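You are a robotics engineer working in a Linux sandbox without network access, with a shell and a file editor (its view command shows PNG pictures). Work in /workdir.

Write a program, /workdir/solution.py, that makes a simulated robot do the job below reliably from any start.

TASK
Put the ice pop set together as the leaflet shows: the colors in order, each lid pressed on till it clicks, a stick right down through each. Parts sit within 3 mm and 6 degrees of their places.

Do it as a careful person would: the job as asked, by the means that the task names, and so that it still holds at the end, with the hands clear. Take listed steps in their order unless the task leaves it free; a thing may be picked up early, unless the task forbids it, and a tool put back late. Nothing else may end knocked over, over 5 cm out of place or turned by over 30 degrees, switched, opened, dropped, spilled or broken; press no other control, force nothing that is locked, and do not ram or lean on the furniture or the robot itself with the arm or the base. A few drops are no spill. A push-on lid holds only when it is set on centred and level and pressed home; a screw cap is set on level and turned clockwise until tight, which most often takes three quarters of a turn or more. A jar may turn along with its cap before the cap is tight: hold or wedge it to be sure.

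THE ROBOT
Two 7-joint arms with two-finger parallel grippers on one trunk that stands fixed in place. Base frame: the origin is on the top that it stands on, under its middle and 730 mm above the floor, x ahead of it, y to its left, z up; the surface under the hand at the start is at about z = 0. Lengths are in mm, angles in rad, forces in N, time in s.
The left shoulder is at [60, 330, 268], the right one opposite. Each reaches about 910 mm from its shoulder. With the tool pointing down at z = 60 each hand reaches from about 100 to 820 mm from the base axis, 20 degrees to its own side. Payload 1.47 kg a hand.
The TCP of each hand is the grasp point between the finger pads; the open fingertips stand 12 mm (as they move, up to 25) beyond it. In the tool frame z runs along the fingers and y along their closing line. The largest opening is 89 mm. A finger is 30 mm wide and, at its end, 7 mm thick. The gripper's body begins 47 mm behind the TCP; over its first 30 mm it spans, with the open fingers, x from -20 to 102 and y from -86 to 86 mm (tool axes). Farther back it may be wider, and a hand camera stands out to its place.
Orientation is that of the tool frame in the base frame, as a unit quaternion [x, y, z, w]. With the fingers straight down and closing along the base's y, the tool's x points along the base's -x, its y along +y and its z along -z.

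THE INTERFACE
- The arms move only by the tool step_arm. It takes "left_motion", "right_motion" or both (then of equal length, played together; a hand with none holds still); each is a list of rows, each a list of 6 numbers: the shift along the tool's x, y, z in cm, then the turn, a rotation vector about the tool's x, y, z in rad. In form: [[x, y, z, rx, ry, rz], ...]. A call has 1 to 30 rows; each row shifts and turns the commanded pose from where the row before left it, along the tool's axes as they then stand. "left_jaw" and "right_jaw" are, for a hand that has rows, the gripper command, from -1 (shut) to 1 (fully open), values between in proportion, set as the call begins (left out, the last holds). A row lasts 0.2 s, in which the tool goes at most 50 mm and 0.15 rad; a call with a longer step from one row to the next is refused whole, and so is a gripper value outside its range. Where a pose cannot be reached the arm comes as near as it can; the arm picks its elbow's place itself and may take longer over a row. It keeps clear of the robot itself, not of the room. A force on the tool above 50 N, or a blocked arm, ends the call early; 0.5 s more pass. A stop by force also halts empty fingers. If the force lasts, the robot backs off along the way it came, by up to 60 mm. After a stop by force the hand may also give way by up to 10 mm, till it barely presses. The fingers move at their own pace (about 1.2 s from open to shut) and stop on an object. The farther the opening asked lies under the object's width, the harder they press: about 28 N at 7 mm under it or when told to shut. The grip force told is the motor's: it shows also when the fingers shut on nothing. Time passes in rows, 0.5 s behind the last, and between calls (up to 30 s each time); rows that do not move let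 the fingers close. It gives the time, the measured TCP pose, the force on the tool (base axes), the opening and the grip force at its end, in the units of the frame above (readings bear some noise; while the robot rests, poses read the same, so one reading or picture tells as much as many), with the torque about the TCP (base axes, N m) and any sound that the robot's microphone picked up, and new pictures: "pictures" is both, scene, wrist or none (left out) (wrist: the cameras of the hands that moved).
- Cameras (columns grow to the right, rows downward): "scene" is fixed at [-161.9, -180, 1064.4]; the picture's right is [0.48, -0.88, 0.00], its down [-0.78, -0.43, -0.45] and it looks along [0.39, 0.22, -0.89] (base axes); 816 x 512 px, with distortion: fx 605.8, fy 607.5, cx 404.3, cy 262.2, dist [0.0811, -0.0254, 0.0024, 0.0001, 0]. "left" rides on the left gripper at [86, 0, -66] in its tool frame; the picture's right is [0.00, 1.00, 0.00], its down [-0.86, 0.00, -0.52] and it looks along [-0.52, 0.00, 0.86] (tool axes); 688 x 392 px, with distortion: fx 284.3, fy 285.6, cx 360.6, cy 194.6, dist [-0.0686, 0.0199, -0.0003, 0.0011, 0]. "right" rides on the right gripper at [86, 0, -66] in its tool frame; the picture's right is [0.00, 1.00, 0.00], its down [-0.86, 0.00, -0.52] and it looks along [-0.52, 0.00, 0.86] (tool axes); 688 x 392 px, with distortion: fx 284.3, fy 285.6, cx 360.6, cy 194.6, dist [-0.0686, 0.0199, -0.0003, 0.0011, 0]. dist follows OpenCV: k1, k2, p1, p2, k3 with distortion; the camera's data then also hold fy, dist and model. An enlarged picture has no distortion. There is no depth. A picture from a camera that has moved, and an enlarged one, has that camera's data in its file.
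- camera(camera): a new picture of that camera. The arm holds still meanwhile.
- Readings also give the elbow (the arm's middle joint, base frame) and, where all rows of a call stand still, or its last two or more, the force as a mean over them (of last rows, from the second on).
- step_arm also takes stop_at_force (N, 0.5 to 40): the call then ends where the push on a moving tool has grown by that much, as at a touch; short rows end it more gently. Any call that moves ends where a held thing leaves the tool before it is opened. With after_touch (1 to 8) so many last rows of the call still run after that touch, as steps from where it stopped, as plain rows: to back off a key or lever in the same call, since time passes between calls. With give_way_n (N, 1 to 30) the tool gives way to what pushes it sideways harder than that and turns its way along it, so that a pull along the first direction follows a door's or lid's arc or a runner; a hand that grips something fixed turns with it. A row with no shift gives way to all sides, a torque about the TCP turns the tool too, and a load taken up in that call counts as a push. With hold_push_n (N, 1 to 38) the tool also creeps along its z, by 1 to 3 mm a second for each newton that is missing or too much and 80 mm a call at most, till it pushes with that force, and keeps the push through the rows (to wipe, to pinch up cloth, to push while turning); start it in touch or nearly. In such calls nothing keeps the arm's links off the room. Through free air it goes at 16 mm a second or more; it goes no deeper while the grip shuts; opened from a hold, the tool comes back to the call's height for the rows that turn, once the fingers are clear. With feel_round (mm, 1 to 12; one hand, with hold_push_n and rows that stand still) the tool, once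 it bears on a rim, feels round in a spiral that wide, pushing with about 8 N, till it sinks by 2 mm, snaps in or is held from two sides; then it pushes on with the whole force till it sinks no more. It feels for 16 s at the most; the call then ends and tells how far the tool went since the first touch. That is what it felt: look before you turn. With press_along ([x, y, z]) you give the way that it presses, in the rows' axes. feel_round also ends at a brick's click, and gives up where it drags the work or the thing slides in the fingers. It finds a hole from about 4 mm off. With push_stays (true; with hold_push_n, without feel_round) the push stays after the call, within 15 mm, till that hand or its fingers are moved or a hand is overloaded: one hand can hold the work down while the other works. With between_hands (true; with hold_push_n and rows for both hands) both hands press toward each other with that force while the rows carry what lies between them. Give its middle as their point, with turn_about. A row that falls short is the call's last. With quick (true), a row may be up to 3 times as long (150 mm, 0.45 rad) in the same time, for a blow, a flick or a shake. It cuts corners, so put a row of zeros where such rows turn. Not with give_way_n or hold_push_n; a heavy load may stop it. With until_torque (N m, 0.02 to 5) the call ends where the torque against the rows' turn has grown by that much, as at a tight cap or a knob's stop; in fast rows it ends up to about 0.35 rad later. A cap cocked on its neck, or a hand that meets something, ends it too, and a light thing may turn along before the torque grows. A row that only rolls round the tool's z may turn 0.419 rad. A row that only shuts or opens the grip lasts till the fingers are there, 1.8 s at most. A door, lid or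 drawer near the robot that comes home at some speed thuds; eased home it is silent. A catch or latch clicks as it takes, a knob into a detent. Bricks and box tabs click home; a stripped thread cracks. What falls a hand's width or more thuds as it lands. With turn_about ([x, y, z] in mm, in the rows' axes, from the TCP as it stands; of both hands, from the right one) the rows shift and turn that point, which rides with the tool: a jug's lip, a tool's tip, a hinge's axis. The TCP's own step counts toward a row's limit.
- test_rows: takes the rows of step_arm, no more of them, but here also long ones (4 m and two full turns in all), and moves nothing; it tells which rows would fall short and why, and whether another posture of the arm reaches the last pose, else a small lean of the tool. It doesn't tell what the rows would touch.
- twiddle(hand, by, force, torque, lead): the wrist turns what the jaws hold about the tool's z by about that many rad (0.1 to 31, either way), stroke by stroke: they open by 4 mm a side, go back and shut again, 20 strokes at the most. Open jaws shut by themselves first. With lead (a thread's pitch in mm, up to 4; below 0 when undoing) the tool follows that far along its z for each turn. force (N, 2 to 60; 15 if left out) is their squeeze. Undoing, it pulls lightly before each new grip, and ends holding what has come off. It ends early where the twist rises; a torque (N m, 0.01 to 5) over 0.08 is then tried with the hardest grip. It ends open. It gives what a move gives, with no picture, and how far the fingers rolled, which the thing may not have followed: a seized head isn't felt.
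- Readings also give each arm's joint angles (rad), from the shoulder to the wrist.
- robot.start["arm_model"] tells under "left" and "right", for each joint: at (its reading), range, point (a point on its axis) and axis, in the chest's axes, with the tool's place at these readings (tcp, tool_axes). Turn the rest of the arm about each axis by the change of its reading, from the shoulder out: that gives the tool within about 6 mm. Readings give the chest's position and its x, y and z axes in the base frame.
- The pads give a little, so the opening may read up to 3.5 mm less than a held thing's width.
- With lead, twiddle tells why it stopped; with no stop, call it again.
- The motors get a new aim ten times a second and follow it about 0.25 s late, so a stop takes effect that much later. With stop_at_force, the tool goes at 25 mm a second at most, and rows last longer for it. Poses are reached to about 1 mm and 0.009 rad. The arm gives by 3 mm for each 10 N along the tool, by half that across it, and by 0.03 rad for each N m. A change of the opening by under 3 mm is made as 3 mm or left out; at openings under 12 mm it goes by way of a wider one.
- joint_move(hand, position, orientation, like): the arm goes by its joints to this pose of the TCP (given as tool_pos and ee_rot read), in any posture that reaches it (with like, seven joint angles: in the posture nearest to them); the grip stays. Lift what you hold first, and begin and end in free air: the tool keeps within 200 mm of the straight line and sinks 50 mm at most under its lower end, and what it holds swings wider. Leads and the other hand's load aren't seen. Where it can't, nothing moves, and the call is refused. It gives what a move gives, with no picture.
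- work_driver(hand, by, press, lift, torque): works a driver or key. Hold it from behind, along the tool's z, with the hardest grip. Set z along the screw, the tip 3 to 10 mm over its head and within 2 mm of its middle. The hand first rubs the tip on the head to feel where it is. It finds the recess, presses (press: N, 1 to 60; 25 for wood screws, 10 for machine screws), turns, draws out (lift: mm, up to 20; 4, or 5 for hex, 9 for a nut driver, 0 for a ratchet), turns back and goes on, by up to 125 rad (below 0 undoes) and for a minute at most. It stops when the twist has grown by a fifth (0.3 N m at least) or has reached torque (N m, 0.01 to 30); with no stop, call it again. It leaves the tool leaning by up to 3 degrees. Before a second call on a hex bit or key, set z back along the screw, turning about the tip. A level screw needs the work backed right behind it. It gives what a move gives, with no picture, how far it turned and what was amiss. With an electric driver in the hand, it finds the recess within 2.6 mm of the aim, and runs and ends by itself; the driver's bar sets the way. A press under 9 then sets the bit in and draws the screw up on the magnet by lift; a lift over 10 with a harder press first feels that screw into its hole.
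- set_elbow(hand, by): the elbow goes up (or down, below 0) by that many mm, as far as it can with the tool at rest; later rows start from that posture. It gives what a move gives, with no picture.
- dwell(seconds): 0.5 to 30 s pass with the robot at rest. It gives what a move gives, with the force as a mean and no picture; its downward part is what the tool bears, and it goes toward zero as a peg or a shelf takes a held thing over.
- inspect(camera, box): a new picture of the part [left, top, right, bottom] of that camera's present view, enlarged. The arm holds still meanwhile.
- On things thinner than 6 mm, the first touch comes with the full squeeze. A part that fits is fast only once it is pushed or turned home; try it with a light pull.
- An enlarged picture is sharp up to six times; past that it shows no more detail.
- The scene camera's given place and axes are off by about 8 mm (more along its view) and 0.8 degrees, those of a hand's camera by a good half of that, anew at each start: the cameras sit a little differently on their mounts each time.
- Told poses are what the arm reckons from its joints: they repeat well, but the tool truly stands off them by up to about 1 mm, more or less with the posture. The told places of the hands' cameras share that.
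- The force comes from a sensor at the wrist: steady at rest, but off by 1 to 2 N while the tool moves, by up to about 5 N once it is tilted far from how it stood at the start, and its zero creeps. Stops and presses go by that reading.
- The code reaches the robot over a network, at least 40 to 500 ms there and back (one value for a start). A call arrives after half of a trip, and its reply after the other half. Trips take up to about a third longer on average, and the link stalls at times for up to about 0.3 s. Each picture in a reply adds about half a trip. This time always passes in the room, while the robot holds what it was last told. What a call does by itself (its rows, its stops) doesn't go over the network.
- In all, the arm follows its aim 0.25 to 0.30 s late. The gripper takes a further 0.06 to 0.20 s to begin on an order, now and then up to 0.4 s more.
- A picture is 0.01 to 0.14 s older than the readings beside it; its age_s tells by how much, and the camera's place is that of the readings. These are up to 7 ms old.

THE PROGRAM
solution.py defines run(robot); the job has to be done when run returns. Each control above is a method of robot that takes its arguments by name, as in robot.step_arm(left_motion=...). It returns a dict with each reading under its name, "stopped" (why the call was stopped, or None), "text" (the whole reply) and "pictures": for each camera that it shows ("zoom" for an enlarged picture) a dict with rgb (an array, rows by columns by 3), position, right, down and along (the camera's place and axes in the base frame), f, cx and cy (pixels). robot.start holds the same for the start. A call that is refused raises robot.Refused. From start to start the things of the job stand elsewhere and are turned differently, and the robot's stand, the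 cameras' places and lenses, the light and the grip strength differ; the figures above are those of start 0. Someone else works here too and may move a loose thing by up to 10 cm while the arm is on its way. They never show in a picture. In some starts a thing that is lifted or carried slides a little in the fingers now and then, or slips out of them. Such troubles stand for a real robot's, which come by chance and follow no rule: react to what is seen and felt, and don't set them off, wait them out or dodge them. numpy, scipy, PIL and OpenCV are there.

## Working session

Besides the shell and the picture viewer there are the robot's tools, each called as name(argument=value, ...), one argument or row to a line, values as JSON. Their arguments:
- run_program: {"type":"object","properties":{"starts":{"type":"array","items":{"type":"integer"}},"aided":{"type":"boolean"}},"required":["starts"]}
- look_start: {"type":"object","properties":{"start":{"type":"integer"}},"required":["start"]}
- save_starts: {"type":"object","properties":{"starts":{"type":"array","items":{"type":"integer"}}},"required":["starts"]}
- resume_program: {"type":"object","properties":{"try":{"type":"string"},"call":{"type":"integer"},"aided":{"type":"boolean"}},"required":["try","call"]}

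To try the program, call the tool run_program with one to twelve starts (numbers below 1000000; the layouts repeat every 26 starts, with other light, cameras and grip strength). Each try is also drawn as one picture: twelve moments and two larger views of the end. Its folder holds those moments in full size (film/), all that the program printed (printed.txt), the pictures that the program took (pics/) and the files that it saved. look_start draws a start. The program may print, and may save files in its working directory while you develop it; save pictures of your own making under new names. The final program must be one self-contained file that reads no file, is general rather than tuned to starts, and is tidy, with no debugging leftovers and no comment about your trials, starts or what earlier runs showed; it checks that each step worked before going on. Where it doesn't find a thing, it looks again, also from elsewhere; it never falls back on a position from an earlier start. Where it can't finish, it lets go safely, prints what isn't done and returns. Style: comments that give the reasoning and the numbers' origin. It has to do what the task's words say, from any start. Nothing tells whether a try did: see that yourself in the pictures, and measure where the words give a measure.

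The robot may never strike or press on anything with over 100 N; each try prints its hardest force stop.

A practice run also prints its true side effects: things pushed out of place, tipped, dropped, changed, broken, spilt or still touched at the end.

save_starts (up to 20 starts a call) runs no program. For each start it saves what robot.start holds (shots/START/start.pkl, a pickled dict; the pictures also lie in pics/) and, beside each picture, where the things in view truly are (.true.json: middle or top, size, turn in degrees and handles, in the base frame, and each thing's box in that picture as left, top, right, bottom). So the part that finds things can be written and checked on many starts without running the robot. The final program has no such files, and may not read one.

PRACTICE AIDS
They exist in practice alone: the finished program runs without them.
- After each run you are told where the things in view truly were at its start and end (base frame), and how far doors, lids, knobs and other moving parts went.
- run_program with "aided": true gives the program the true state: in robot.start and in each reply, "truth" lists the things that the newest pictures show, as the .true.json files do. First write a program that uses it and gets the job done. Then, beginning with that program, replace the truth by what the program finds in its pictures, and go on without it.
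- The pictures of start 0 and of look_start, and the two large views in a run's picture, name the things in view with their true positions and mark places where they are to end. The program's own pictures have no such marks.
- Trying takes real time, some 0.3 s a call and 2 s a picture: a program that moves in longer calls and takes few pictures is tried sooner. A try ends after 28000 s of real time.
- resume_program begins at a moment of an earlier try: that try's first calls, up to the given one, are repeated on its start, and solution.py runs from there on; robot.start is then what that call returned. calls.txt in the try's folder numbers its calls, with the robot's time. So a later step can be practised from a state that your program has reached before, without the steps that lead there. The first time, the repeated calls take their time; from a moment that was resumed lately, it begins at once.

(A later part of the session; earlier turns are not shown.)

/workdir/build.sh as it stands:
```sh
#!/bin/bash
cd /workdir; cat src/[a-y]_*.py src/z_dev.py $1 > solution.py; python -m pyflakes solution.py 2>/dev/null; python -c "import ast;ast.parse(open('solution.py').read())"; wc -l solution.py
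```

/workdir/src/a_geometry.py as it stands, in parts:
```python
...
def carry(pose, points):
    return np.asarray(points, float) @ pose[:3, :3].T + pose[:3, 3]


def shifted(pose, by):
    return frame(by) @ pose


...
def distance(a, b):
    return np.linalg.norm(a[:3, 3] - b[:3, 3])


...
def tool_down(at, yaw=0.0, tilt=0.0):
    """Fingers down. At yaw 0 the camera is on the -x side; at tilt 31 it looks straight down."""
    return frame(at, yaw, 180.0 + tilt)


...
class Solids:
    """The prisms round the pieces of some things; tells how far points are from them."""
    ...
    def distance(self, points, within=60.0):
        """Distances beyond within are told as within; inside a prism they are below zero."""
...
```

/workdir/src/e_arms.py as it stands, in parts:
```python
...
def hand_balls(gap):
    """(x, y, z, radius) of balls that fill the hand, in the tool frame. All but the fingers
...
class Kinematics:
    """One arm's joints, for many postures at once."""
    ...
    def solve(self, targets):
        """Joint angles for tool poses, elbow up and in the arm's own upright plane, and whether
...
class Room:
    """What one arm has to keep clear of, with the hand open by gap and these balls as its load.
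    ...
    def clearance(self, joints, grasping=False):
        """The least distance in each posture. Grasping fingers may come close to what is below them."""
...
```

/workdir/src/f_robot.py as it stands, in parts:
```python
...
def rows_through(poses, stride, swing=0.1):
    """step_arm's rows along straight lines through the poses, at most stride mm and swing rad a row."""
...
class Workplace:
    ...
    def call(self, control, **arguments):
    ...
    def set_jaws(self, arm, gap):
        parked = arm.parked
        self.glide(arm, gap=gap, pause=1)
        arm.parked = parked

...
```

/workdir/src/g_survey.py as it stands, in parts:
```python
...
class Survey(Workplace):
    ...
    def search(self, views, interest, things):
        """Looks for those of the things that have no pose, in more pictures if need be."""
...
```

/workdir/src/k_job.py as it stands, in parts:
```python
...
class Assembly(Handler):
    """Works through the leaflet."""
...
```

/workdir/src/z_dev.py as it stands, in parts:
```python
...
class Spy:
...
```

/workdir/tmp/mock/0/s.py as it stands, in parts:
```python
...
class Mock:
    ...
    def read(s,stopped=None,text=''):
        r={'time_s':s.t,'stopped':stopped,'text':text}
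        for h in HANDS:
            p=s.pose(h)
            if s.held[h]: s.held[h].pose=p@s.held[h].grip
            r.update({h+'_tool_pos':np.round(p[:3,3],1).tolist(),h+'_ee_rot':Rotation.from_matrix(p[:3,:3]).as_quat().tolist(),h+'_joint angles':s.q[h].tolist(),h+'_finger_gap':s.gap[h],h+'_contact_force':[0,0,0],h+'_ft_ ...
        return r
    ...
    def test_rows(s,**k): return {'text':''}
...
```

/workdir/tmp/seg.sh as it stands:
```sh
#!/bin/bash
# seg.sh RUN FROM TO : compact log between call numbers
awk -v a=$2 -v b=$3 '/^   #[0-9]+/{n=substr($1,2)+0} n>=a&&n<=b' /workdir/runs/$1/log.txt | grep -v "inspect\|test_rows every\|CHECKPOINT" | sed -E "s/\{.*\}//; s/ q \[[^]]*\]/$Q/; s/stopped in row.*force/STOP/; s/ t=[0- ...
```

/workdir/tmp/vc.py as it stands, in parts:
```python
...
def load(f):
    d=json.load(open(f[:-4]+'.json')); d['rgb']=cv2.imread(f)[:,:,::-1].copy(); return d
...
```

run_program(
  starts=[6,8,10,11,13,14],
)

```text
start 6: the program ran to its end; ended at 1080 s after 819 calls; force stops 0; side effects: none; picture: runs/030_start6/film.png
truly, at the start (base frame, mm): drip tray middle [244.0, -138.0, 9.0], turned -50.0 degrees; end stand middle [-118.0, 86.0, 41.0], turned 8.0 degrees; end stand middle [54.0, -137.0, 41.0], turned 163.0 degrees; rack plate middle [358.0, -60.0, 5.0], turned -34.0 degrees; red pop mold middle [212.0, 104.0, 40.0], turned -100.0 degrees; wooden stick middle [506.0, -227.0, 73.0], turned -28.0 degrees; orange pop mold middle [223.0, -337.0, 40.0], turned 158.0 degrees; wooden stick middle [538.0, -245.0, 73.0], turned -28.0 degrees; yellow pop mold middle [89.0, 74.0, 40.0], turned 80.0 degrees; wooden stick middle [570.0, -262.0, 73.0], turned -28.0 degrees; green pop mold middle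 [128.0, -240.0, 40.0], turned -59.0 degrees; wooden stick middle [601.0, -279.0, 73.0], turned -28.0 degrees; purple pop mold middle [92.0, 196.0, 40.0], turned 8.0 degrees; wooden stick middle [633.0, -296.0, 73.0], turned -28.0 degrees; red mold lid middle [469.0, -372.0, 12.0], turned -43.0 degrees; orange mold lid middle [317.0, -541.0, 12.0], turned 121.0 degrees
truly, at the end (base frame, mm): drip tray middle [244.0, -138.0, 9.0], turned -50.0 degrees; end stand middle [156.0, -31.0, 45.0], turned -50.0 degrees; end stand middle [332.0, -244.0, 45.0], turned -50.0 degrees; rack plate middle [244.0, -137.0, 77.0], turned -50.0 degrees; red pop mold middle [181.0, -61.0, 60.0], turned -74.0 degrees; wooden stick middle [307.0, -215.0, 92.0], turned -19.0 degrees; orange pop mold middle [212.0, -100.0, 60.0], turned -71.0 degrees; wooden stick middle [276.0, -177.0, 92.0], turned -49.0 degrees; yellow pop mold middle [245.0, -139.0, 60.0], turned 108.0 degrees; wooden stick middle [244.0, -138.0, 92.0], turned -33.0 degrees; green pop mold middle [276.0, -177.0, 60.0], turned -20.0 degrees; wooden stick middle [212.0, -100.0, 92.0], turned -19.0 degrees; purple pop mold middle [307.0, -215.0, 60.0], turned -131.0 degrees; wooden stick middle [180.0, -62.0, 92.0], turned -6.0 degrees; red mold lid middle [181.0, -61.0, 103.0], turned 88.0 degrees; orange mold lid middle [212.0, -100.0, 103.0], turned -138.0 degrees

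start 8: the program ran to its end; ended at 1312 s after 869 calls; force stops 0; side effects: none; picture: runs/030_start8/film.png
truly, at the start (base frame, mm): drip tray middle [318.0, -136.0, 9.0], turned -90.0 degrees; end stand middle [204.0, -154.0, 41.0], turned 1.0 degrees; end stand middle [172.0, 142.0, 41.0], turned -57.0 degrees; rack plate middle [421.0, -168.0, 5.0], turned -89.0 degrees; red pop mold middle [339.0, 191.0, 40.0], turned 159.0 degrees; wooden stick middle [505.0, -376.0, 73.0], turned -115.0 degrees; orange pop mold middle [432.0, 216.0, 40.0], turned -44.0 degrees; wooden stick middle [490.0, -409.0, 73.0], turned -115.0 degrees; yellow pop mold middle [96.0, 198.0, 40.0], turned -39.0 degrees; wooden stick middle [475.0, -441.0, 73.0], turned -115.0 degrees; green pop mold middle [507.0, 213.0, 40.0], turned 12.0 degrees; wooden stick middle [460.0, -474.0, 73.0], turned -115.0 degrees; purple pop mold middle [131.0, 43.0, 40.0], turned -137.0 degrees; wooden stick middle [445.0, -507.0, 73.0], turned -115.0 degrees; red mold lid middle [336.0, -353.0, 12.0], turned -82.0 degrees; orange mold lid middle [146.0, -450.0, 12.0], turned 81.0 degrees
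truly, at the end (base frame, mm): drip tray middle [318.0, -136.0, 9.0], turned -90.0 degrees; end stand middle [319.0, -273.0, 45.0], turned 90.0 degrees; end stand middle [318.0, 3.0, 45.0], turned -90.0 degrees; rack plate middle [318.0, -136.0, 77.0], turned -90.0 degrees; red pop mold middle [318.0, -36.0, 60.0], turned 135.0 degrees; wooden stick middle [317.0, -235.0, 92.0], turned -90.0 degrees; orange pop mold middle [318.0, -86.0, 60.0], turned -41.0 degrees; wooden stick middle [318.0, -186.0, 91.0], turned -58.0 degrees; yellow pop mold middle [317.0, -136.0, 60.0], turned -53.0 degrees; wooden stick middle [317.0, -136.0, 92.0], turned -59.0 degrees; green pop mold middle [317.0, -185.0, 60.0], turned -68.0 degrees; wooden stick middle [318.0, -86.0, 92.0], turned -59.0 degrees; purple pop mold middle [317.0, -235.0, 60.0], turned -126.0 degrees; wooden stick middle [318.0, -36.0, 92.0], turned -90.0 degrees; red mold lid middle [318.0, -36.0, 103.0], turned 66.0 degrees; orange mold lid middle [318.0, -86.0, 103.0], turned -122.0 degrees

start 10: the program ran to its end; ended at 241 s after 108 calls; force stops 0; side effects: none; picture: runs/030_start10/film.png
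truly, at the start (base frame, mm): drip tray middle [356.0, -145.0, 9.0], turned -91.0 degrees; end stand middle [467.0, -72.0, 41.0], turned 34.0 degrees; end stand middle [120.0, 97.0, 41.0], turned -126.0 degrees; rack plate middle [112.0, -112.0, 5.0], turned -93.0 degrees; red pop mold middle [463.0, 17.0, 40.0], turned -172.0 degrees; wooden stick middle [417.0, -399.0, 73.0], turned -81.0 degrees; orange pop mold middle [451.0, 98.0, 40.0], turned 75.0 degrees; wooden stick middle [422.0, -434.0, 73.0], turned -81.0 degrees; wooden stick middle [428.0, -470.0, 73.0], turned -81.0 degrees; green pop mold middle [492.0, 238.0, 40.0], turned -139.0 degrees; wooden stick middle [433.0, -506.0, 73.0], turned -81.0 degrees; purple pop mold middle [328.0, 185.0, 40.0], turned 156.0 degrees; wooden stick middle [439.0, -541.0, 73.0], turned -81.0 degrees; red mold lid middle [294.0, -384.0, 12.0], turned -92.0 degrees; orange mold lid middle [181.0, -540.0, 12.0], turned -89.0 degrees; yellow mold lid middle [309.0, -452.0, 12.0], turned -111.0 degrees
truly, at the end (base frame, mm): drip tray middle [356.0, -145.0, 9.0], turned -91.0 degrees; end stand middle [467.0, -72.0, 41.0], turned 34.0 degrees; end stand middle [120.0, 97.0, 41.0], turned -126.0 degrees; rack plate middle [112.0, -112.0, 5.0], turned -93.0 degrees; red pop mold middle [463.0, 17.0, 40.0], turned -172.0 degrees; wooden stick middle [417.0, -399.0, 73.0], turned -81.0 degrees; orange pop mold middle [451.0, 98.0, 40.0], turned 75.0 degrees; wooden stick middle [422.0, -434.0, 73.0], turned -81.0 degrees; yellow pop mold middle [201.0, 159.0, 40.0], turned 136.0 degrees; wooden stick middle [428.0, -470.0, 73.0], turned -81.0 degrees; green pop mold middle [492.0, 238.0, 40.0], turned -139.0 degrees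; wooden stick middle [433.0, -506.0, 73.0], turned -81.0 degrees; purple pop mold middle [328.0, 185.0, 40.0], turned 156.0 degrees; wooden stick middle [439.0, -541.0, 73.0], turned -81.0 degrees; red mold lid middle [294.0, -384.0, 12.0], turned -92.0 degrees; orange mold lid middle [181.0, -540.0, 12.0], turned -89.0 degrees
, in find_everything
    self.search(views, interest, [self.board, self.tray, self.plate])
    ~~~~~~~~~~~^^^^^^^^^^^^^^^^^^^^^^^^^^^^^^^^^^^^^^^^^^^^^^^^^^^^^^
  File "solution.py", line 1411, in search
    raise Trouble("not found: " + ", ".join(missing))
<run_path>.Trouble: not found: rack plate

start 11: the program ran to its end; ended at 262 s after 191 calls; force stops 0; side effects: none; picture: runs/030_start11/film.png
truly, at the start (base frame, mm): drip tray middle [238.0, -47.0, 9.0], turned 99.0 degrees; end stand middle [407.0, 264.0, 41.0], turned -60.0 degrees; end stand middle [72.0, 244.0, 41.0], turned 60.0 degrees; rack plate middle [453.0, 35.0, 5.0], turned 90.0 degrees; red pop mold middle [248.0, 224.0, 40.0], turned -77.0 degrees; wooden stick middle [423.0, -306.0, 73.0], turned -97.0 degrees; orange pop mold middle [310.0, 325.0, 40.0], turned -53.0 degrees; wooden stick middle [419.0, -342.0, 73.0], turned -97.0 degrees; yellow pop mold middle [86.0, 92.0, 40.0], turned 169.0 degrees; wooden stick middle [414.0, -377.0, 73.0], turned -97.0 degrees; green pop mold middle [178.0, 354.0, 40.0], turned 112.0 degrees; wooden stick middle [410.0, -413.0, 73.0], turned -97.0 degrees; purple pop mold middle [333.0, 189.0, 40.0], turned 17.0 degrees; wooden stick middle [405.0, -449.0, 73.0], turned -97.0 degrees; red mold lid middle [427.0, -243.0, 12.0], turned -89.0 degrees; orange mold lid middle [329.0, -503.0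, 12.0], turned -2.0 degrees
truly, at the end (base frame, mm): drip tray middle [239.0, -47.0, 9.0], turned 99.0 degrees; end stand middle [261.0, -184.0, 45.0], turned -81.0 degrees; end stand middle [72.0, 244.0, 41.0], turned 60.0 degrees; rack plate middle [453.0, 35.0, 5.0], turned 90.0 degrees; red pop mold middle [248.0, 224.0, 40.0], turned -77.0 degrees; wooden stick middle [423.0, -306.0, 73.0], turned -97.0 degrees; orange pop mold middle [310.0, 325.0, 40.0], turned -53.0 degrees; wooden stick middle [419.0, -342.0, 73.0], turned -97.0 degrees; yellow pop mold middle [86.0, 92.0, 40.0], turned 169.0 degrees; wooden stick middle [414.0, -377.0, 73.0], turned -97.0 degrees; green pop mold middle [178.0, 354.0, 40.0], turned 112.0 degrees; wooden stick middle [410.0, -413.0, 73.0], turned -97.0 degrees; purple pop mold middle [333.0, 189.0, 40.0], turned 17.0 degrees; wooden stick middle [405.0, -449.0, 73.0], turned -97.0 degrees; red mold lid middle [427.0, -243.0, 12.0], turned -89.0 degrees; orange mold lid middle [329.0, -503.0, 12.0], turned -2.0 degrees
Traceback (most recent call last):
  File "solution.py", line 2290, in run
    w.assemble(); w.withdraw()
    ~~~~~~~~~~^^
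  File "solution.py", line 2139, in assemble
    raise Trouble(f"the {part.name} would not go into its place")
<run_path>.Trouble: the stand would not go into its place

start 13: the program ran to its end; ended at 1283 s after 926 calls; force stops 0; side effects: none; picture: runs/030_start13/film.png
truly, at the start (base frame, mm): drip tray middle [200.0, -12.0, 9.0], turned -67.0 degrees; end stand middle [373.0, 216.0, 41.0], turned 168.0 degrees; end stand middle [289.0, 358.0, 41.0], turned -101.0 degrees; rack plate middle [393.0, -39.0, 5.0], turned -80.0 degrees; red pop mold middle [454.0, 282.0, 40.0], turned 3.0 degrees; wooden stick middle [413.0, -238.0, 73.0], turned -83.0 degrees; wooden stick middle [417.0, -274.0, 73.0], turned -83.0 degrees; yellow pop mold middle [319.0, 443.0, 40.0], turned 115.0 degrees; wooden stick middle [421.0, -310.0, 73.0], turned -83.0 degrees; green pop mold middle [155.0, 398.0, 40.0], turned 141.0 degrees; wooden stick middle [425.0, -345.0, 73.0], turned -83.0 degrees; purple pop mold middle [246.0, 197.0, 40.0], turned 74.0 degrees; wooden stick middle [429.0, -381.0, 73.0], turned -83.0 degrees; red mold lid middle [328.0, -257.0, 12.0], turned -120.0 degrees; orange mold lid middle [300.0, -529.0, 12.0], turned 180.0 degrees; yellow mold lid middle [218.0, -320.0, 12.0], turned -93.0 degrees
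truly, at the end (base frame, mm): drip tray middle [200.0, -12.0, 9.0], turned -67.0 degrees; end stand middle [255.0, -139.0, 45.0], turned -67.0 degrees; end stand middle [146.0, 115.0, 45.0], turned -67.0 degrees; rack plate middle [201.0, -13.0, 77.0], turned -67.0 degrees; red pop mold middle [161.0, 80.0, 60.0], turned -113.0 degrees; wooden stick middle [238.0, -105.0, 92.0], turned -38.0 degrees; orange pop mold middle [181.0, 33.0, 60.0], turned -110.0 degrees; wooden stick middle [219.0, -60.0, 91.0], turned -32.0 degrees; yellow pop mold middle [200.0, -13.0, 60.0], turned 38.0 degrees; wooden stick middle [200.0, -14.0, 92.0], turned -36.0 degrees; green pop mold middle [219.0, -60.0, 60.0], turned 41.0 degrees; wooden stick middle [181.0, 33.0, 92.0], turned -8.0 degrees; purple pop mold middle [238.0, -105.0, 60.0], turned 105.0 degrees; wooden stick middle [161.0, 79.0, 92.0], turned -37.0 degrees; red mold lid middle [161.0, 80.0, 103.0], turned -67.0 degrees; orange mold lid middle [181.0, 33.0, 103.0], turned -23.0 degrees

start 14: the program ran to its end; ended at 338 s after 205 calls; force stops 0; side effects: none; picture: runs/030_start14/film.png
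truly, at the start (base frame, mm): drip tray middle [303.0, 174.0, 9.0], turned 97.0 degrees; end stand middle [316.0, 400.0, 41.0], turned -141.0 degrees; end stand middle [97.0, 444.0, 41.0], turned 177.0 degrees; rack plate middle [445.0, 130.0, 5.0], turned -96.0 degrees; red pop mold middle [240.0, 544.0, 40.0], turned 123.0 degrees; wooden stick middle [449.0, -71.0, 73.0], turned -99.0 degrees; orange pop mold middle [97.0, 563.0, 40.0], turned 152.0 degrees; wooden stick middle [443.0, -106.0, 73.0], turned -99.0 degrees; yellow pop mold middle [511.0, 418.0, 40.0], turned 121.0 degrees; wooden stick middle [437.0, -142.0, 73.0], turned -99.0 degrees; green pop mold middle [395.0, 586.0, 40.0], turned -123.0 degrees; wooden stick middle [432.0, -177.0, 73.0], turned -99.0 degrees; purple pop mold middle [433.0, 508.0, 40.0], turned -136.0 degrees; wooden stick middle [426.0, -213.0, 73.0], turned -99.0 degrees; red mold lid middle [342.0, -118.0, 12.0], turned -93.0 degrees; orange mold lid middle [115.0, -131.0, 12.0], turned -169.0 degrees
truly, at the end (base frame, mm): drip tray middle [303.0, 174.0, 9.0], turned 97.0 degrees; end stand middle [319.0, 37.0, 45.0], turned 97.0 degrees; end stand middle [97.0, 444.0, 41.0], turned 177.0 degrees; rack plate middle [445.0, 130.0, 5.0], turned -96.0 degrees; red pop mold middle [240.0, 544.0, 40.0], turned 123.0 degrees; wooden stick middle [449.0, -71.0, 73.0], turned -99.0 degrees; orange pop mold middle [97.0, 563.0, 40.0], turned 152.0 degrees; wooden stick middle [443.0, -106.0, 73.0], turned -99.0 degrees; yellow pop mold middle [511.0, 418.0, 40.0], turned 121.0 degrees; wooden stick middle [437.0, -142.0, 73.0], turned -99.0 degrees; green pop mold middle [395.0, 586.0, 40.0], turned -123.0 degrees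; wooden stick middle [432.0, -177.0, 73.0], turned -99.0 degrees; purple pop mold middle [433.0, 508.0, 40.0], turned -136.0 degrees; wooden stick middle [426.0, -213.0, 73.0], turned -99.0 degrees; red mold lid middle [342.0, -118.0, 12.0], turned -93.0 degrees; orange mold lid middle [115.0, -131.0, 12.0], turned -169.0 degrees
Traceback (most recent call last):
  File "solution.py", line 2290, in run
    w.assemble(); w.withdraw()
    ~~~~~~~~~~^^
  File "solution.py", line 2139, in assemble
    raise Trouble(f"the {part.name} would not go into its place")
<run_path>.Trouble: the stand would not go into its place
```

```bash
cd /workdir; python tmp/sm.py 030 | cut -c1-420; Q='&' W=200 tmp/seg.sh 030_start11 90 112; Q='&' W=200 tmp/seg.sh 030_start14 90 125
```

```text
030_start10: 
  END #108 <run_path>.Trouble: not found: rack plate
030_start11:  cal:plate 4 0.98 cal:plate 4 0.99 survey#65 a< a<-45? [#100 left hand cannot get down to stand] a<-45? [#108 left hand cannot get down to stand] a<-45? [#116 left hand cannot get down to stand] a<-45? [#124 left hand cannot get down to stand] a<-45? [#132 left hand cannot get down to stand] a<-45? [#140 left hand cannot get down to stand] a<-45? [#148 left hand cannot get down to stand] a<-45? [#156 lef
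  END #191 <run_path>.Trouble: the stand would not go into its place
   t 261.6 cpu 56
030_start13:  cal:plate 4 1.00 cal:plate 4 1.00 survey#67 a>15 a< rP> rM< [#178 red mold missing] rM<37~ rM> [#241 red mold DROP] rM> oM>-15 yM< gM<-30 pM> rL< oL> yL<-30~ [#524 yellow lid DROP] yL< gL>-30~ gL< pL> i> i> i> i> i>
  SEEN right [0.7, 1.42] [0.56, 0.7] [0.09, -0.41] [0.63, 2.06] [1.8, 1.28] [4.0, 2.97, 4.0, 3.97, 4.0]
  NUDGE green lid right [-2.14, -0.24, -0.0] left [-0.01, -0.11, 0.1] force [0.6, 0.5, 0.8]
  NUDGE purple lid right [-1.89, 1.14, -0.0] left [-0.37, 0.0, 0.0] force [1.7, 0.8, 0.8]
  SEEN right [0.8, 1.95] [0.61, 1.25] [0.11, -0.19] [0.77, -0.68] [0.08, -1.31] [4.0, 2.98, 4.0, 3.94, 3.93]
  NUDGE red lid right [-2.1, -0.05, -0.0] left [-0.22, -0.12, 0.1] force [0.4, 0.5, 0.8]
  SEEN right [-0.15, 0.88] [0.5, 1.23] [0.11, -0.17] [0.77, -0.63] [0.12, -1.33] [4.0, 2.86, 4.0, 3.92, 3.92]
  low: id stand 0.40/0.38
   t 1256.9 cpu 80
030_start14:  cal:plate 4 0.96 cal:plate 4 0.98 survey#69 a< a<-45? [#103 left hand cannot get down to stand] a<45? [#112 left hand cannot get down to stand] a<-45? [#121 left hand cannot get down to stand] a<45? [#130 left hand cannot get down to stand] a<-45? [#139 left hand cannot get down to stand] a<45? [#148 left hand cannot get down to stand] a<-45? [#157 left hand cannot get down to stand] a<45? [#166 left ha
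  END #205 <run_path>.Trouble: the stand would not go into its place
  low: id stand 0.43/0.21; id stand 0.43/0.54
   t 338.1 cpu 60
030_start6:  cal:plate 4 0.99 cal:plate 4 0.99 survey#88 a<15 a< rP< [#179 rack plate misfit] rM> oM>-30 yM> gM>-30 pM<-30 rL> [#373 red lid misfit] oL> [#428 orange lid misfit] [#439 orange lid misfit] yL> gL> pL> i> i> i> i> i>
  SEEN right [-2.41, 1.85] [-2.78, 2.79] [0.38, 2.98] [-1.17, 2.65] [-1.51, 2.8] [4.0, 4.0, 4.0, 3.86, 3.81]
  NUDGE red lid right [0.13, -3.03, -0.0] left [0.05, 0.49, -0.1] force [-0.2, 0.2, 0.3]
  NUDGE orange lid right [-0.36, -3.92, -0.0] left [-0.38, 0.01, -0.0] force [0.2, 0.4, 0.2]
  NUDGE yellow lid right [-2.53, -1.62, -0.0] left [0.37, -0.33, -0.2] force [0.2, -0.1, 0.6]
  NUDGE green lid right [-1.28, -2.6, -0.0] left [-0.12, -0.01, -0.1] force [0.6, -0.1, 0.8]
  NUDGE purple lid right [-1.18, -2.95, -0.0] left [-0.0, -0.15, -0.2] force [0.9, 0.4, 3.1]
  SEEN right [0.72, 0.68] [0.63, 0.12] [1.39, 0.62] [1.29, 0.04] [0.84, -0.38] [4.0, 3.79, 4.0, 3.92, 4.0]
  low: id stand 0.45/0.49; id stand 0.47/0.71; id stand 0.43/0.66
   t 1048.1 cpu 64
030_start8:  cal:plate 4 1.00 cal:plate 4 1.00 survey#64 a> a< rP> rM> oM> yM<-30 gM< pM< rL> oL>-30~ oL< yL> gL>-30~? [#466 right hand cannot get down to green lid] gL>-30~? [#474 right hand cannot get down to green lid] gL>-30~? [#482 right hand cannot get down to green lid] gL>-45~ [#494 fingers met something on their way down to green lid] gL<-45~? [#507 left hand cannot get down to green lid] gL>-45~? [#521 righ
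  SEEN right [0.7, 1.87] [-0.08, 1.31] [0.72, 0.19] [1.24, 1.88] [0.22, 1.74] [4.0, 4.0, 4.0, 4.0, 3.97]
  NUDGE red lid right [-1.88, 0.69, -0.0] left [-0.27, 0.19, 0.2] force [-0.1, 0.5, 0.2]
  NUDGE green lid right [-1.89, 1.23, -0.0] left [0.95, 0.33, 0.0] force [0.3, 0.4, 0.2]
  NUDGE purple lid right [-1.74, 0.2, 0.0] left [0.54, -0.3, 0.1] force [0.1, 0.5, 0.3]
  SEEN right [-0.06, 0.44] [-0.08, 0.99] [0.8, -0.26] [0.23, -0.65] [-0.37, -0.6] [4.0, 4.0, 4.0, 3.96, 3.93]
  low: id stand 0.43/0.46; id stand 0.40/0.37
   t 1282.3 cpu 96

#90 step_ l [259.8 -184 81.6] F [-0.5 0.5 0.7] gap 12.2 q [1.18 0.45 0.02 1.88 0.01 0.81 1.35]  STOP on the tool changed by as much as w
#91 step_ l [259.7 -184.1 71] F [-0.1 0.5 1.8] gap 12.2 q [1.18 0.48 0.02 1.88 0.01 0.8 1.34]  STOP on the tool changed by as much as w
#92 step_ l [259.6 -184 70.9] F [-0.4 0.4 1.6] gap 12.2 q [1.18 0.47 0.02 1.88 0.01 0.8 1.34]  STOP on the tool changed by as much as w
touch stand off [-0.29 -0.54 0.82]
#93 step_ l [259.6 -184 70.8] F [0 0 0.3] gap 22 q [1.18 0.47 0.02 1.88 0.01 0.8 1.34]
#94 step_ l [260.2 -183 147] F [-0.2 0.1 0] gap 22 q [1.17 0.35 0.03 1.82 0.01 0.98 1.34]
measure stand share 0.85 pose [259.3 -184.5 4.1 99.1 0 0] change [-0.4 -0.4 0.1 0.2 0 0] <6>
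placed stand off seat [-0.7 0 0 0.1 0 0] in tray [-138.7 0 4 0.1 0 0]
PLAN stand left tilt -45 width 12 cost 63.49  [78.2 239.5 70.2 -30.8 45 180] [222.7 89.9 74.2 9.1 45 180]
#96 step_ l [260.1 -183 146.8] F [-0.3 -0.2 0.1] gap 28.1 q [1.17 0.35 0.03 1.82 0.01 0.98 1.34]
vantage stand [0 0 0] 0.85 23.79
#97 joint l [123.1 212.2 146.5] F [-0.7 -0.4 0.6] gap 28.1 q [0.75 -0.37 0.03 2.72 0.17 1.56 0.16]
measure stand share 0.78 pose [66.2 246.9 0.1 60.3 0 0] change [0.1 7.1 0.1 1.2 0 0] <7>
#100 joint l [117.2 216.3 146.3] F [-0.8 -0.5 0.3] gap 28.1 q [0.74 -0.39 0.02 2.74 0.18 1.57 0.17]
test_rows left hand would fall short: row 1 (row 1: the arm would meet the robot's body; short by 36 mm and 0 rad; another posture of the arm reaches the la
TROUBLE the left hand cannot get down to the stand
#102 step_ l [117.3 216.3 146.3] F [-0.8 -0.6 0.3] gap 28.1 q [0.74 -0.39 0.02 2.74 0.18 1.57 0.16]
#103 step_ l [117.3 216.3 146.3] F [-0.9 -0.3 0.1] gap 28.1 q [0.74 -0.39 0.02 2.74 0.18 1.57 0.16]
PLAN stand left tilt -45 width 12 cost 68.58  [72.3 243.4 70.2 -29.7 45 -180] [222.7 89.9 74.2 9.1 45 180]
#104 step_ l [117.3 216.3 146.3] F [-0.8 -0.6 0.3] gap 28.1 q [0.74 -0.39 0.02 2.74 0.18 1.57 0.16]
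vantage stand [0 0 0] 0.85 23.79
#105 joint l [118 217 146.4] F [-1 -0.5 0.3] gap 28.1 q [0.74 -0.39 0.02 2.74 0.18 1.57 0.16]
measure stand share 0.85 pose [69.3 245.1 -0.1 60.5 0 0] change [0 -3.6 -0.1 0.1 0 0] <8>
#108 joint l [121.3 214.9 146.3] F [-0.8 -0.2 0.1] gap 28.1 q [0.74 -0.38 0.02 2.73 0.17 1.56 0.16]
test_rows left hand would fall short: row 1 (row 1: the arm would meet the robot's body; short by 35 mm and 0 rad; another posture of the arm reaches the la
TROUBLE the left hand cannot get down to the stand
#110 step_ l [121.4 214.8 146.4] F [-0.8 -0.4 0.1] gap 28.1 q [0.74 -0.38 0.02 2.73 0.17 1.56 0.16]
#111 step_ l [121.3 214.8 146.3] F [-1.1 -0.6 0.3] gap 28.1 q [0.74 -0.38 0.02 2.73 0.17 1.56 0.16]
PLAN stand left tilt -45 width 12 cost 66.06  [75.4 241.7 70.2 -29.5 45 -180] [222.7 89.9 74.2 9.1 45 180]
#112 step_ l [121.4 214.8 146.3] F [-0.8 -0.6 0.3] gap 28.1 q [0.74 -0.38 0.02 2.73 0.17 1.56 0.16]
vantage stand [0 0 0] 0.85 23.79


measure stand share 0.93 pose [315.8 36 35.7 -84.4 -0.1 -0.1] change [-1 0.4 -0.3 0.1 0 -0.1] <5>
#91 step_ l [319.2 36.3 88.9] F [-0.4 0.3 -0.4] gap 11.9 q [0.84 01 0 2.5 0 0.66 0.97]
#92 step_ l [319.1 36.1 71] F [-0.7 0.4 0.9] gap 11.9 q [0.84 0.04 0.01 2.51 0 0.6 0.96]  STOP on the tool changed by as much as w
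#93 step_ l [319.1 36.1 71] F [-0.6 0.3 1.1] gap 11.9 q [0.84 0.04 0.01 2.51 0 0.6 0.96]  STOP on the tool changed by as much as w
touch stand off [03 -0.23 0.96]
#94 step_ l [319.2 36 71] F [-0.3 0.2 -0.1] gap 22.1 q [0.84 0.04 0.01 2.51 0.01 0.61 0.95]
#95 step_ l [319 36.1 147] F [-0.1 0.2 -0.2] gap 22.1 q [0.83 -0.14 0.02 2.44 0.01 0.85 0.95]
measure stand share 0.87 pose [316.9 36.4 4.1 -83.7 0 0] change [-0.1 -0.9 0.1 0.1 0 0] <6>
placed stand off seat [-0.1 0.7 0 -179.9 0 0] in tray [-138.1 0.7 4 -179.9 0 0]
PLAN stand left tilt -45 width 56 cost 64.71  [99.3 444 70.9 -3.6 45 180] [288.3 306.3 74.9 -83.8 45 180]
#97 step_ l [318.9 36.1 146.8] F [-0.2 0.2 -0.2] gap 71.7 q [0.83 -0.14 0.02 2.44 0.01 0.85 0.95]
vantage stand [0 0 0] 0.85 21.46
#98 joint l [319.5 35.7 207.5] F [-0.4 0.3 -0.4] gap 71.7 q [0.82 -0.22 0.02 2.34 0.02 1.04 0.95]
#99 joint l [316.3 299.6 157] F [-0.3 0.5 -0.1] gap 71.7 q [0.23 -0.32 0.01 2.56 -0.14 1.28 0.33]
#100 joint l [150.1 440.7 143.6] F [-0.1 0.4 -0.1] gap 71.7 q [-0.35 -0.42 01 2.77 -0.3 1.53 -0.29]
measure stand share 0.87 pose [93.8 443.3 0.5 -3.7 0 0] change [-0.8 -1 0.5 -0.1 0 0] <7>
#103 joint l [149.8 439.6 144.6] F [-0.5 0.1 -0.3] gap 71.7 q [-0.35 -0.42 01 2.77 -0.3 1.53 -0.29]
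test_rows left hand would fall short: row 1 (row 1: the arm would meet the robot's body; short by 30 mm and 0 rad; another posture of the arm reaches the la
TROUBLE the left hand cannot get down to the stand
#105 step_ l [149.3 439.7 144.5] F [-0.1 0.5 -0.3] gap 71.7 q [-0.35 -0.42 01 2.78 -0.3 1.53 -0.29]
#106 step_ l [149.3 439.7 144.5] F [-0.2 0.4 -0.3] gap 71.7 q [-0.35 -0.42 01 2.78 -0.3 1.53 -0.29]
PLAN stand left tilt 45 width 56 cost 77.02  [98.4 443 70.9 176.3 -45 -180] [288.3 306.3 74.9 96.2 -45 -180]
#107 step_ l [149.3 439.7 144.5] F [-0.2 0.4 -0.3] gap 71.7 q [-0.35 -0.42 01 2.78 -0.3 1.53 -0.29]
vantage stand [0 0 0] 0.85 25.17
#108 joint l [193.5 494.1 204.2] F [0 0.5 -0.3] gap 71.7 q [-0.48 -0.31 0.02 2.5 -0.36 1.66 2.72]
#109 joint l [148.9 439.1 144.1] F [0.1 0.5 -0.3] gap 71.7 q [-0.39 -0.42 0.03 2.78 -0.29 1.52 2.84]
measure stand share 0.86 pose [96.1 443.3 0 -3.4 0 0] change [2.3 0.2 0 0.3 0 0] <8>
#112 joint l [151.5 440 144] F [-0.1 0.4 -0.1] gap 71.7 q [-0.39 -0.41 0.02 2.77 -0.29 1.52 2.84]
test_rows left hand would fall short: row 1 (row 1: the arm would meet the robot's body; short by 26 mm and 0 rad; another posture of the arm reaches the la
TROUBLE the left hand cannot get down to the stand
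#114 step_ l [151.7 440 144] F [-0.1 0.4 -0.2] gap 71.7 q [-0.39 -0.41 0.03 2.77 -0.29 1.52 2.84]
#115 step_ l [151.7 440 144] F [-0.1 0.4 -0.2] gap 71.7 q [-0.39 -0.41 0.03 2.77 -0.29 1.52 2.84]
PLAN stand left tilt -45 width 56 cost 65.48  [100.8 443.1 70.9 -3.4 45 180] [288.3 306.3 74.9 -83.8 45 180]
#116 step_ l [151.7 440 144] F [-0.2 0.4 -0.3] gap 71.7 q [-0.39 -0.41 0.03 2.77 -0.29 1.52 2.84]
vantage stand [0 0 0] 0.85 21.46
#117 joint l [196 493.2 204.3] F [-0.2 0.6 -0.1] gap 71.7 q [-0.44 -0.3 01 2.48 -0.35 1.66 2.73]
#118 joint l [151.4 439.9 144] F [0.1 0.3 -0.3] gap 71.7 q [-0.36 -0.41 0 2.77 -0.29 1.53 -0.29]
measure stand share 0.88 pose [93.9 443.5 0.4 -3.5 0 0] change [-2.2 0 0.4 -0.1 0 0] <9>
#121 joint l [149.8 439.6 144.3] F [-0.1 0.6 -0.1] gap 71.7 q [-0.36 -0.42 0 2.77 -0.3 1.53 -0.29]
test_rows left hand would fall short: row 1 (row 1: the arm would meet the robot's body; short by 27 mm and 0 rad; another posture of the arm reaches the la
TROUBLE the left hand cannot get down to the stand
#123 step_ l [149.8 439.6 144.3] F [0 0.5 -0.2] gap 71.7 q [-0.36 -0.42 0 2.77 -0.3 1.53 -0.29]
#124 step_ l [149.8 439.6 144.3] F [0 0.6 -0.1] gap 71.7 q [-0.36 -0.42 0 2.77 -0.3 1.53 -0.29]
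PLAN stand left tilt 45 width 56 cost 76.61  [98.6 443.2 70.9 176.5 -45 -180] [288.3 306.3 74.9 96.2 -45 -180]
#125 step_ l [149.8 439.6 144.3] F [0 0.5 -0.1] gap 71.7 q [-0.36 -0.42 0 2.77 -0.3 1.53 -0.29]
vantage stand [0 0 0] 0.85 25.52
```

```bash
cd /workdir && cat > tmp/main_p.py <<'E'
def run(robot):
    import re
    w=Assembly(Spy(robot)); arm=w.arms[0]; kin=arm.kinematics; foot=kin.shoulder*(1,1,0); out=[]
    w.call('joint_move',hand='left',position=(foot+(330,0,300)).tolist(),orientation=Rotation.from_matrix(tool_down((0,0,0),180)[:3,:3]).as_quat().tolist(),like=kin.solve(tool_down(foot+(330,0,300),180))[0][0].tolist())
    for gap in (28,72):
        w.set_jaws(arm,gap)
        for z,heading,tilt in itertools.product((40,70,130),(0,35,60),(0,30,45,60,-30,-45)):
            # lean outward, heading off the radial
            yaw=heading+(0 if tilt>=0 else 180)
            a=tool_down(foot+(260,0,z),yaw,tilt); b=shifted(a,(-230,0,0))
            if z==40 and tilt==-45: continue
            rows=rows_through([arm.pose,a,b],np.inf,np.inf)
            t=robot.test_rows(left_motion=rows)['text']
            out.append((gap,z,heading,tilt,b,t))
    pickle.dump((out,{k:v for k,v in robot.start.items() if k!='pictures'}),open('probe.pkl','wb'))
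E
./build.sh tmp/main_p.py
```

```text
2293 solution.py
```

run_program(
  starts=[14],
)

```text
start 14: the program ran to its end; ended at 23 s after 105 calls; force stops 0; side effects: none; picture: runs/031_start14/film.png
truly, at the start (base frame, mm): drip tray middle [303.0, 174.0, 9.0], turned 97.0 degrees; end stand middle [316.0, 400.0, 41.0], turned -141.0 degrees; end stand middle [97.0, 444.0, 41.0], turned 177.0 degrees; rack plate middle [445.0, 130.0, 5.0], turned -96.0 degrees; red pop mold middle [240.0, 544.0, 40.0], turned 123.0 degrees; wooden stick middle [449.0, -71.0, 73.0], turned -99.0 degrees; orange pop mold middle [97.0, 563.0, 40.0], turned 152.0 degrees; wooden stick middle [443.0, -106.0, 73.0], turned -99.0 degrees; yellow pop mold middle [511.0, 418.0, 40.0], turned 121.0 degrees; wooden stick middle [437.0, -142.0, 73.0], turned -99.0 degrees; green pop mold middle [395.0, 586.0, 40.0], turned -123.0 degrees; wooden stick middle [432.0, -177.0, 73.0], turned -99.0 degrees; purple pop mold middle [433.0, 508.0, 40.0], turned -136.0 degrees; wooden stick middle [426.0, -213.0, 73.0], turned -99.0 degrees; red mold lid middle [342.0, -118.0, 12.0], turned -93.0 degrees; orange mold lid middle [115.0, -131.0, 12.0], turned -169.0 degrees
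truly, at the end (base frame, mm): drip tray middle [303.0, 174.0, 9.0], turned 97.0 degrees; end stand middle [316.0, 400.0, 41.0], turned -141.0 degrees; end stand middle [97.0, 444.0, 41.0], turned 177.0 degrees; rack plate middle [445.0, 130.0, 5.0], turned -96.0 degrees; red pop mold middle [240.0, 544.0, 40.0], turned 123.0 degrees; wooden stick middle [449.0, -71.0, 73.0], turned -99.0 degrees; orange pop mold middle [97.0, 563.0, 40.0], turned 152.0 degrees; wooden stick middle [443.0, -106.0, 73.0], turned -99.0 degrees; yellow pop mold middle [511.0, 418.0, 40.0], turned 121.0 degrees; wooden stick middle [437.0, -142.0, 73.0], turned -99.0 degrees; green pop mold middle [395.0, 586.0, 40.0], turned -123.0 degrees; wooden stick middle [432.0, -177.0, 73.0], turned -99.0 degrees; purple pop mold middle [433.0, 508.0, 40.0], turned -136.0 degrees; wooden stick middle [426.0, -213.0, 73.0], turned -99.0 degrees; red mold lid middle [342.0, -118.0, 12.0], turned -93.0 degrees; orange mold lid middle [115.0, -131.0, 12.0], turned -169.0 degrees
```

```bash
cd /workdir && cat > tmp/pr.py <<'E'
exec(open('/workdir/tmp/dev.py').read())
import re
out,start=pickle.load(open('runs/031_start14/probe.pkl','rb')); kin=Kinematics(start,'left')
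print(out[2][-1]); print(out[0][-1])
for gap,z,h,t,b,txt in out:
    m=re.search(r"row (\d): (.*?); short by (\d+) mm and ([\d.]+) rad(.*)",txt)
    if not m: print(gap,z,h,t,txt[:80]); continue
    p=shifted(b,(int(m.group(3)),0,0)); j,r=kin.solve(p)
    B=hand_balls(gap); c=carry(p,B[:,:3]); d=Solids([kin.column]).distance(c,150)-B[:,3]; k=d.argmin()
    cl=Room(kin,[],[],gap,floor=-100).clearance(j,True)[0]
    if gap==28 or h: print(gap,z,h,t,'row',m.group(1),m.group(2)[-12:],'r',30+int(m.group(3)),m.group(4),'alt' if 'another posture of the arm reaches' in m.group(5) else '','| clear %.0f'%cl,B[k].round().astype(int).tolist(),'z%.0f'%c[k,2],'q4 %.2f'%j[0,3])
E
python tmp/pr.py
```

```text
left hand would fall short: row 2 (row 2: the arm would meet the robot's body; short by 82.0 mm and 0.0 rad; no clear posture reaches the last pose from here)
left hand would fall short: row 2 (row 2: the arm would meet the robot's body; short by 164.0 mm and 0.0 rad; no clear posture reaches the last pose from here)
28 40 0 0 left hand would fall short: row 2 (row 2: the arm would meet the robot's body; s
28 40 0 30 left hand would fall short: row 2 (row 2: the arm would meet the robot's body; s
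28 40 0 45 left hand would fall short: row 2 (row 2: the arm would meet the robot's body; s
28 40 0 60 left hand would fall short: row 2 (row 2: the arm would meet the robot's body; s
28 40 0 -30 left hand would fall short: row 2 (row 2: the arm would meet the robot's body; s
28 40 35 0 left hand would fall short: row 2 (row 2: joint 4 at its end (1 is at the should
28 40 35 30 left hand would fall short: row 2 (row 2: the arm would meet the robot's body; s
28 40 35 45 left hand would fall short: row 2 (row 2: the arm would meet the robot's body; s
28 40 35 60 left hand would fall short: row 2 (row 2: the arm would meet the robot's body; s
28 40 35 -30 left hand would fall short: row 2 (row 2: the arm would meet the robot's body; s
28 40 60 0 left hand would fall short: row 2 (row 2: joint 4 at its end (1 is at the should
28 40 60 30 left hand would fall short: row 2 (row 2: the arm would meet the robot's body; s
28 40 60 45 left hand would fall short: row 2 (row 2: the arm would meet the robot's body; s
28 40 60 60 left hand would fall short: row 2 (row 2: the arm would meet the robot's body; s
28 40 60 -30 left hand would fall short: row 2 (row 2: the arm would meet the robot's body; s
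28 70 0 0 left hand would fall short: row 2 (row 2: the arm would meet the robot's body; s
28 70 0 30 left hand would fall short: row 2 (row 2: the arm would meet the robot's body; s
28 70 0 45 left hand would fall short: row 2 (row 2: the arm would meet the robot's body; s
28 70 0 60 left hand would fall short: row 2 (row 2: the arm would meet the robot's body; s
28 70 0 -30 left hand would fall short: row 2 (row 2: the arm would meet the robot's body; s
28 70 0 -45 left hand would fall short: row 2 (row 2: the arm would meet the robot's body; s
28 70 35 0 left hand would fall short: row 2 (row 2: joint 2, 4 at its end (1 is at the sho
28 70 35 30 left hand would fall short: row 2 (row 2: the arm would meet the robot's body; s
28 70 35 45 left hand would fall short: row 2 (row 2: the arm would meet the robot's body; s
28 70 35 60 left hand would fall short: row 2 (row 2: the arm would meet the robot's body; s
28 70 35 -30 left hand would fall short: row 2 (row 2: the arm would meet the robot's body; s
28 70 35 -45 left hand would fall short: row 2 (row 2: the arm would meet the robot's body; s
28 70 60 0 left hand would fall short: row 2 (row 2: joint 2, 4 at its end (1 is at the sho
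28 70 60 30 left hand would fall short: row 2 (row 2: the arm would meet the robot's body; s
28 70 60 45 left hand would fall short: row 2 (row 2: the arm would meet the robot's body; s
28 70 60 60 left hand would fall short: row 2 (row 2: the arm would meet the robot's body; s
28 70 60 -30 left hand would fall short: row 2 (row 2: the arm would meet the robot's body; s
28 70 60 -45 left hand would fall short: row 2 (row 2: the arm would meet the robot's body; s
28 130 0 0 left hand would fall short: row 2 (row 2: the arm would meet the robot's body; s
28 130 0 30 left hand would fall short: row 2 (row 2: the arm would meet the robot's body; s
28 130 0 45 left hand would fall short: row 2 (row 2: the arm would meet the robot's body; s
28 130 0 60 left hand would fall short: row 2 (row 2: the arm would meet the robot's body; s
28 130 0 -30 left hand would fall short: row 2 (row 2: the arm would meet the robot's body; s
28 130 0 -45 left hand would fall short: row 2 (row 2: the arm would meet the robot's body; s
28 130 35 0 left hand would fall short: row 2 (row 2: the arm would meet the robot's body; s
28 130 35 30 left hand would fall short: row 2 (row 2: the arm would meet the robot's body; s
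28 130 35 45 left hand would fall short: row 2 (row 2: the arm would meet the robot's body; s
28 130 35 60 left hand would fall short: row 2 (row 2: the arm would meet the robot's body; s
28 130 35 -30 left hand would fall short: row 2 (row 2: the arm would meet the robot's body; s
28 130 35 -45 left hand would fall short: row 2 (row 2: the arm would meet the robot's body; s
28 130 60 0 left hand would fall short: row 2 (row 2: the arm would meet the robot's body; s
28 130 60 30 left hand would fall short: row 2 (row 2: the arm would meet the robot's body; s
28 130 60 45 left hand would fall short: row 2 (row 2: the arm would meet the robot's body; s
28 130 60 60 left hand would fall short: row 2 (row 2: the arm would meet the robot's body; s
28 130 60 -30 left hand would fall short: row 2 (row 2: the arm would meet the robot's body; s
28 130 60 -45 left hand would fall short: row 2 (row 2: the arm would meet the robot's body; s
72 40 0 0 left hand would fall short: row 2 (row 2: the arm would meet the robot's body; s
72 40 0 30 left hand would fall short: row 2 (row 2: the arm would meet the robot's body; s
72 40 0 45 left hand would fall short: row 2 (row 2: the arm would meet the robot's body; s
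72 40 0 60 left hand would fall short: row 2 (row 2: the arm would meet the robot's body; s
72 40 0 -30 left hand would fall short: row 2 (row 2: the arm would meet the robot's body; s
72 40 35 0 left hand would fall short: row 2 (row 2: joint 4 at its end (1 is at the should
72 40 35 30 left hand would fall short: row 2 (row 2: the arm would meet the robot's body; s
72 40 35 45 left hand would fall short: row 2 (row 2: the arm would meet the robot's body; s
72 40 35 60 left hand would fall short: row 2 (row 2: the arm would meet the robot's body; s
72 40 35 -30 left hand would fall short: row 2 (row 2: the arm would meet the robot's body; s
72 40 60 0 left hand would fall short: row 2 (row 2: joint 4 at its end (1 is at the should
72 40 60 30 left hand would fall short: row 2 (row 2: the arm would meet the robot's body; s
72 40 60 45 left hand would fall short: row 2 (row 2: the arm would meet the robot's body; s
72 40 60 60 left hand would fall short: row 2 (row 2: the arm would meet the robot's body; s
72 40 60 -30 left hand would fall short: row 2 (row 2: the arm would meet the robot's body; s
72 70 0 0 left hand would fall short: row 2 (row 2: the arm would meet the robot's body; s
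72 70 0 30 left hand would fall short: row 2 (row 2: the arm would meet the robot's body; s
72 70 0 45 left hand would fall short: row 2 (row 2: the arm would meet the robot's body; s
72 70 0 60 left hand would fall short: row 2 (row 2: the arm would meet the robot's body; s
72 70 0 -30 left hand would fall short: row 2 (row 2: the arm would meet the robot's body; s
72 70 0 -45 left hand would fall short: row 2 (row 2: the arm would meet the robot's body; s
72 70 35 0 left hand would fall short: row 2 (row 2: joint 2, 4 at its end (1 is at the sho
72 70 35 30 left hand would fall short: row 2 (row 2: the arm would meet the robot's body; s
72 70 35 45 left hand would fall short: row 2 (row 2: the arm would meet the robot's body; s
72 70 35 60 left hand would fall short: row 2 (row 2: the arm would meet the robot's body; s
72 70 35 -30 left hand would fall short: row 2 (row 2: the arm would meet the robot's body; s
72 70 35 -45 left hand would fall short: row 2 (row 2: the arm would meet the robot's body; s
72 70 60 0 left hand would fall short: row 2 (row 2: joint 2, 4 at its end (1 is at the sho
72 70 60 30 left hand would fall short: row 2 (row 2: the arm would meet the robot's body; s
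72 70 60 45 left hand would fall short: row 2 (row 2: the arm would meet the robot's body; s
72 70 60 60 left hand would fall short: row 2 (row 2: the arm would meet the robot's body; s
72 70 60 -30 left hand would fall short: row 2 (row 2: the arm would meet the robot's body; s
72 70 60 -45 left hand would fall short: row 2 (row 2: the arm would meet the robot's body; s
72 130 0 0 left hand would fall short: row 2 (row 2: the arm would meet the robot's body; s
72 130 0 30 left hand would fall short: row 2 (row 2: the arm would meet the robot's body; s
72 130 0 45 left hand would fall short: row 2 (row 2: the arm would meet the robot's body; s
72 130 0 60 left hand would fall short: row 2 (row 2: the arm would meet the robot's body; s
72 130 0 -30 left hand would fall short: row 2 (row 2: the arm would meet the robot's body; s
72 130 0 -45 left hand would fall short: row 2 (row 2: the arm would meet the robot's body; s
72 130 35 0 left hand would fall short: row 2 (row 2: the arm would meet the robot's body; s
72 130 35 30 left hand would fall short: row 2 (row 2: the arm would meet the robot's body; s
72 130 35 45 left hand would fall short: row 2 (row 2: the arm would meet the robot's body; s
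72 130 35 60 left hand would fall short: row 2 (row 2: the arm would meet the robot's body; s
72 130 35 -30 left hand would fall short: row 2 (row 2: the arm would meet the robot's body; s
72 130 35 -45 left hand would fall short: row 2 (row 2: the arm would meet the robot's body; s
72 130 60 0 left hand would fall short: row 2 (row 2: the arm would meet the robot's body; s
72 130 60 30 left hand would fall short: row 2 (row 2: the arm would meet the robot's body; s
72 130 60 45 left hand would fall short: row 2 (row 2: the arm would meet the robot's body; s
72 130 60 60 left hand would fall short: row 2 (row 2: the arm would meet the robot's body; s
72 130 60 -30 left hand would fall short: row 2 (row 2: the arm would meet the robot's body; s
72 130 60 -45 left hand would fall short: row 2 (row 2: the arm would meet the robot's body; s
```

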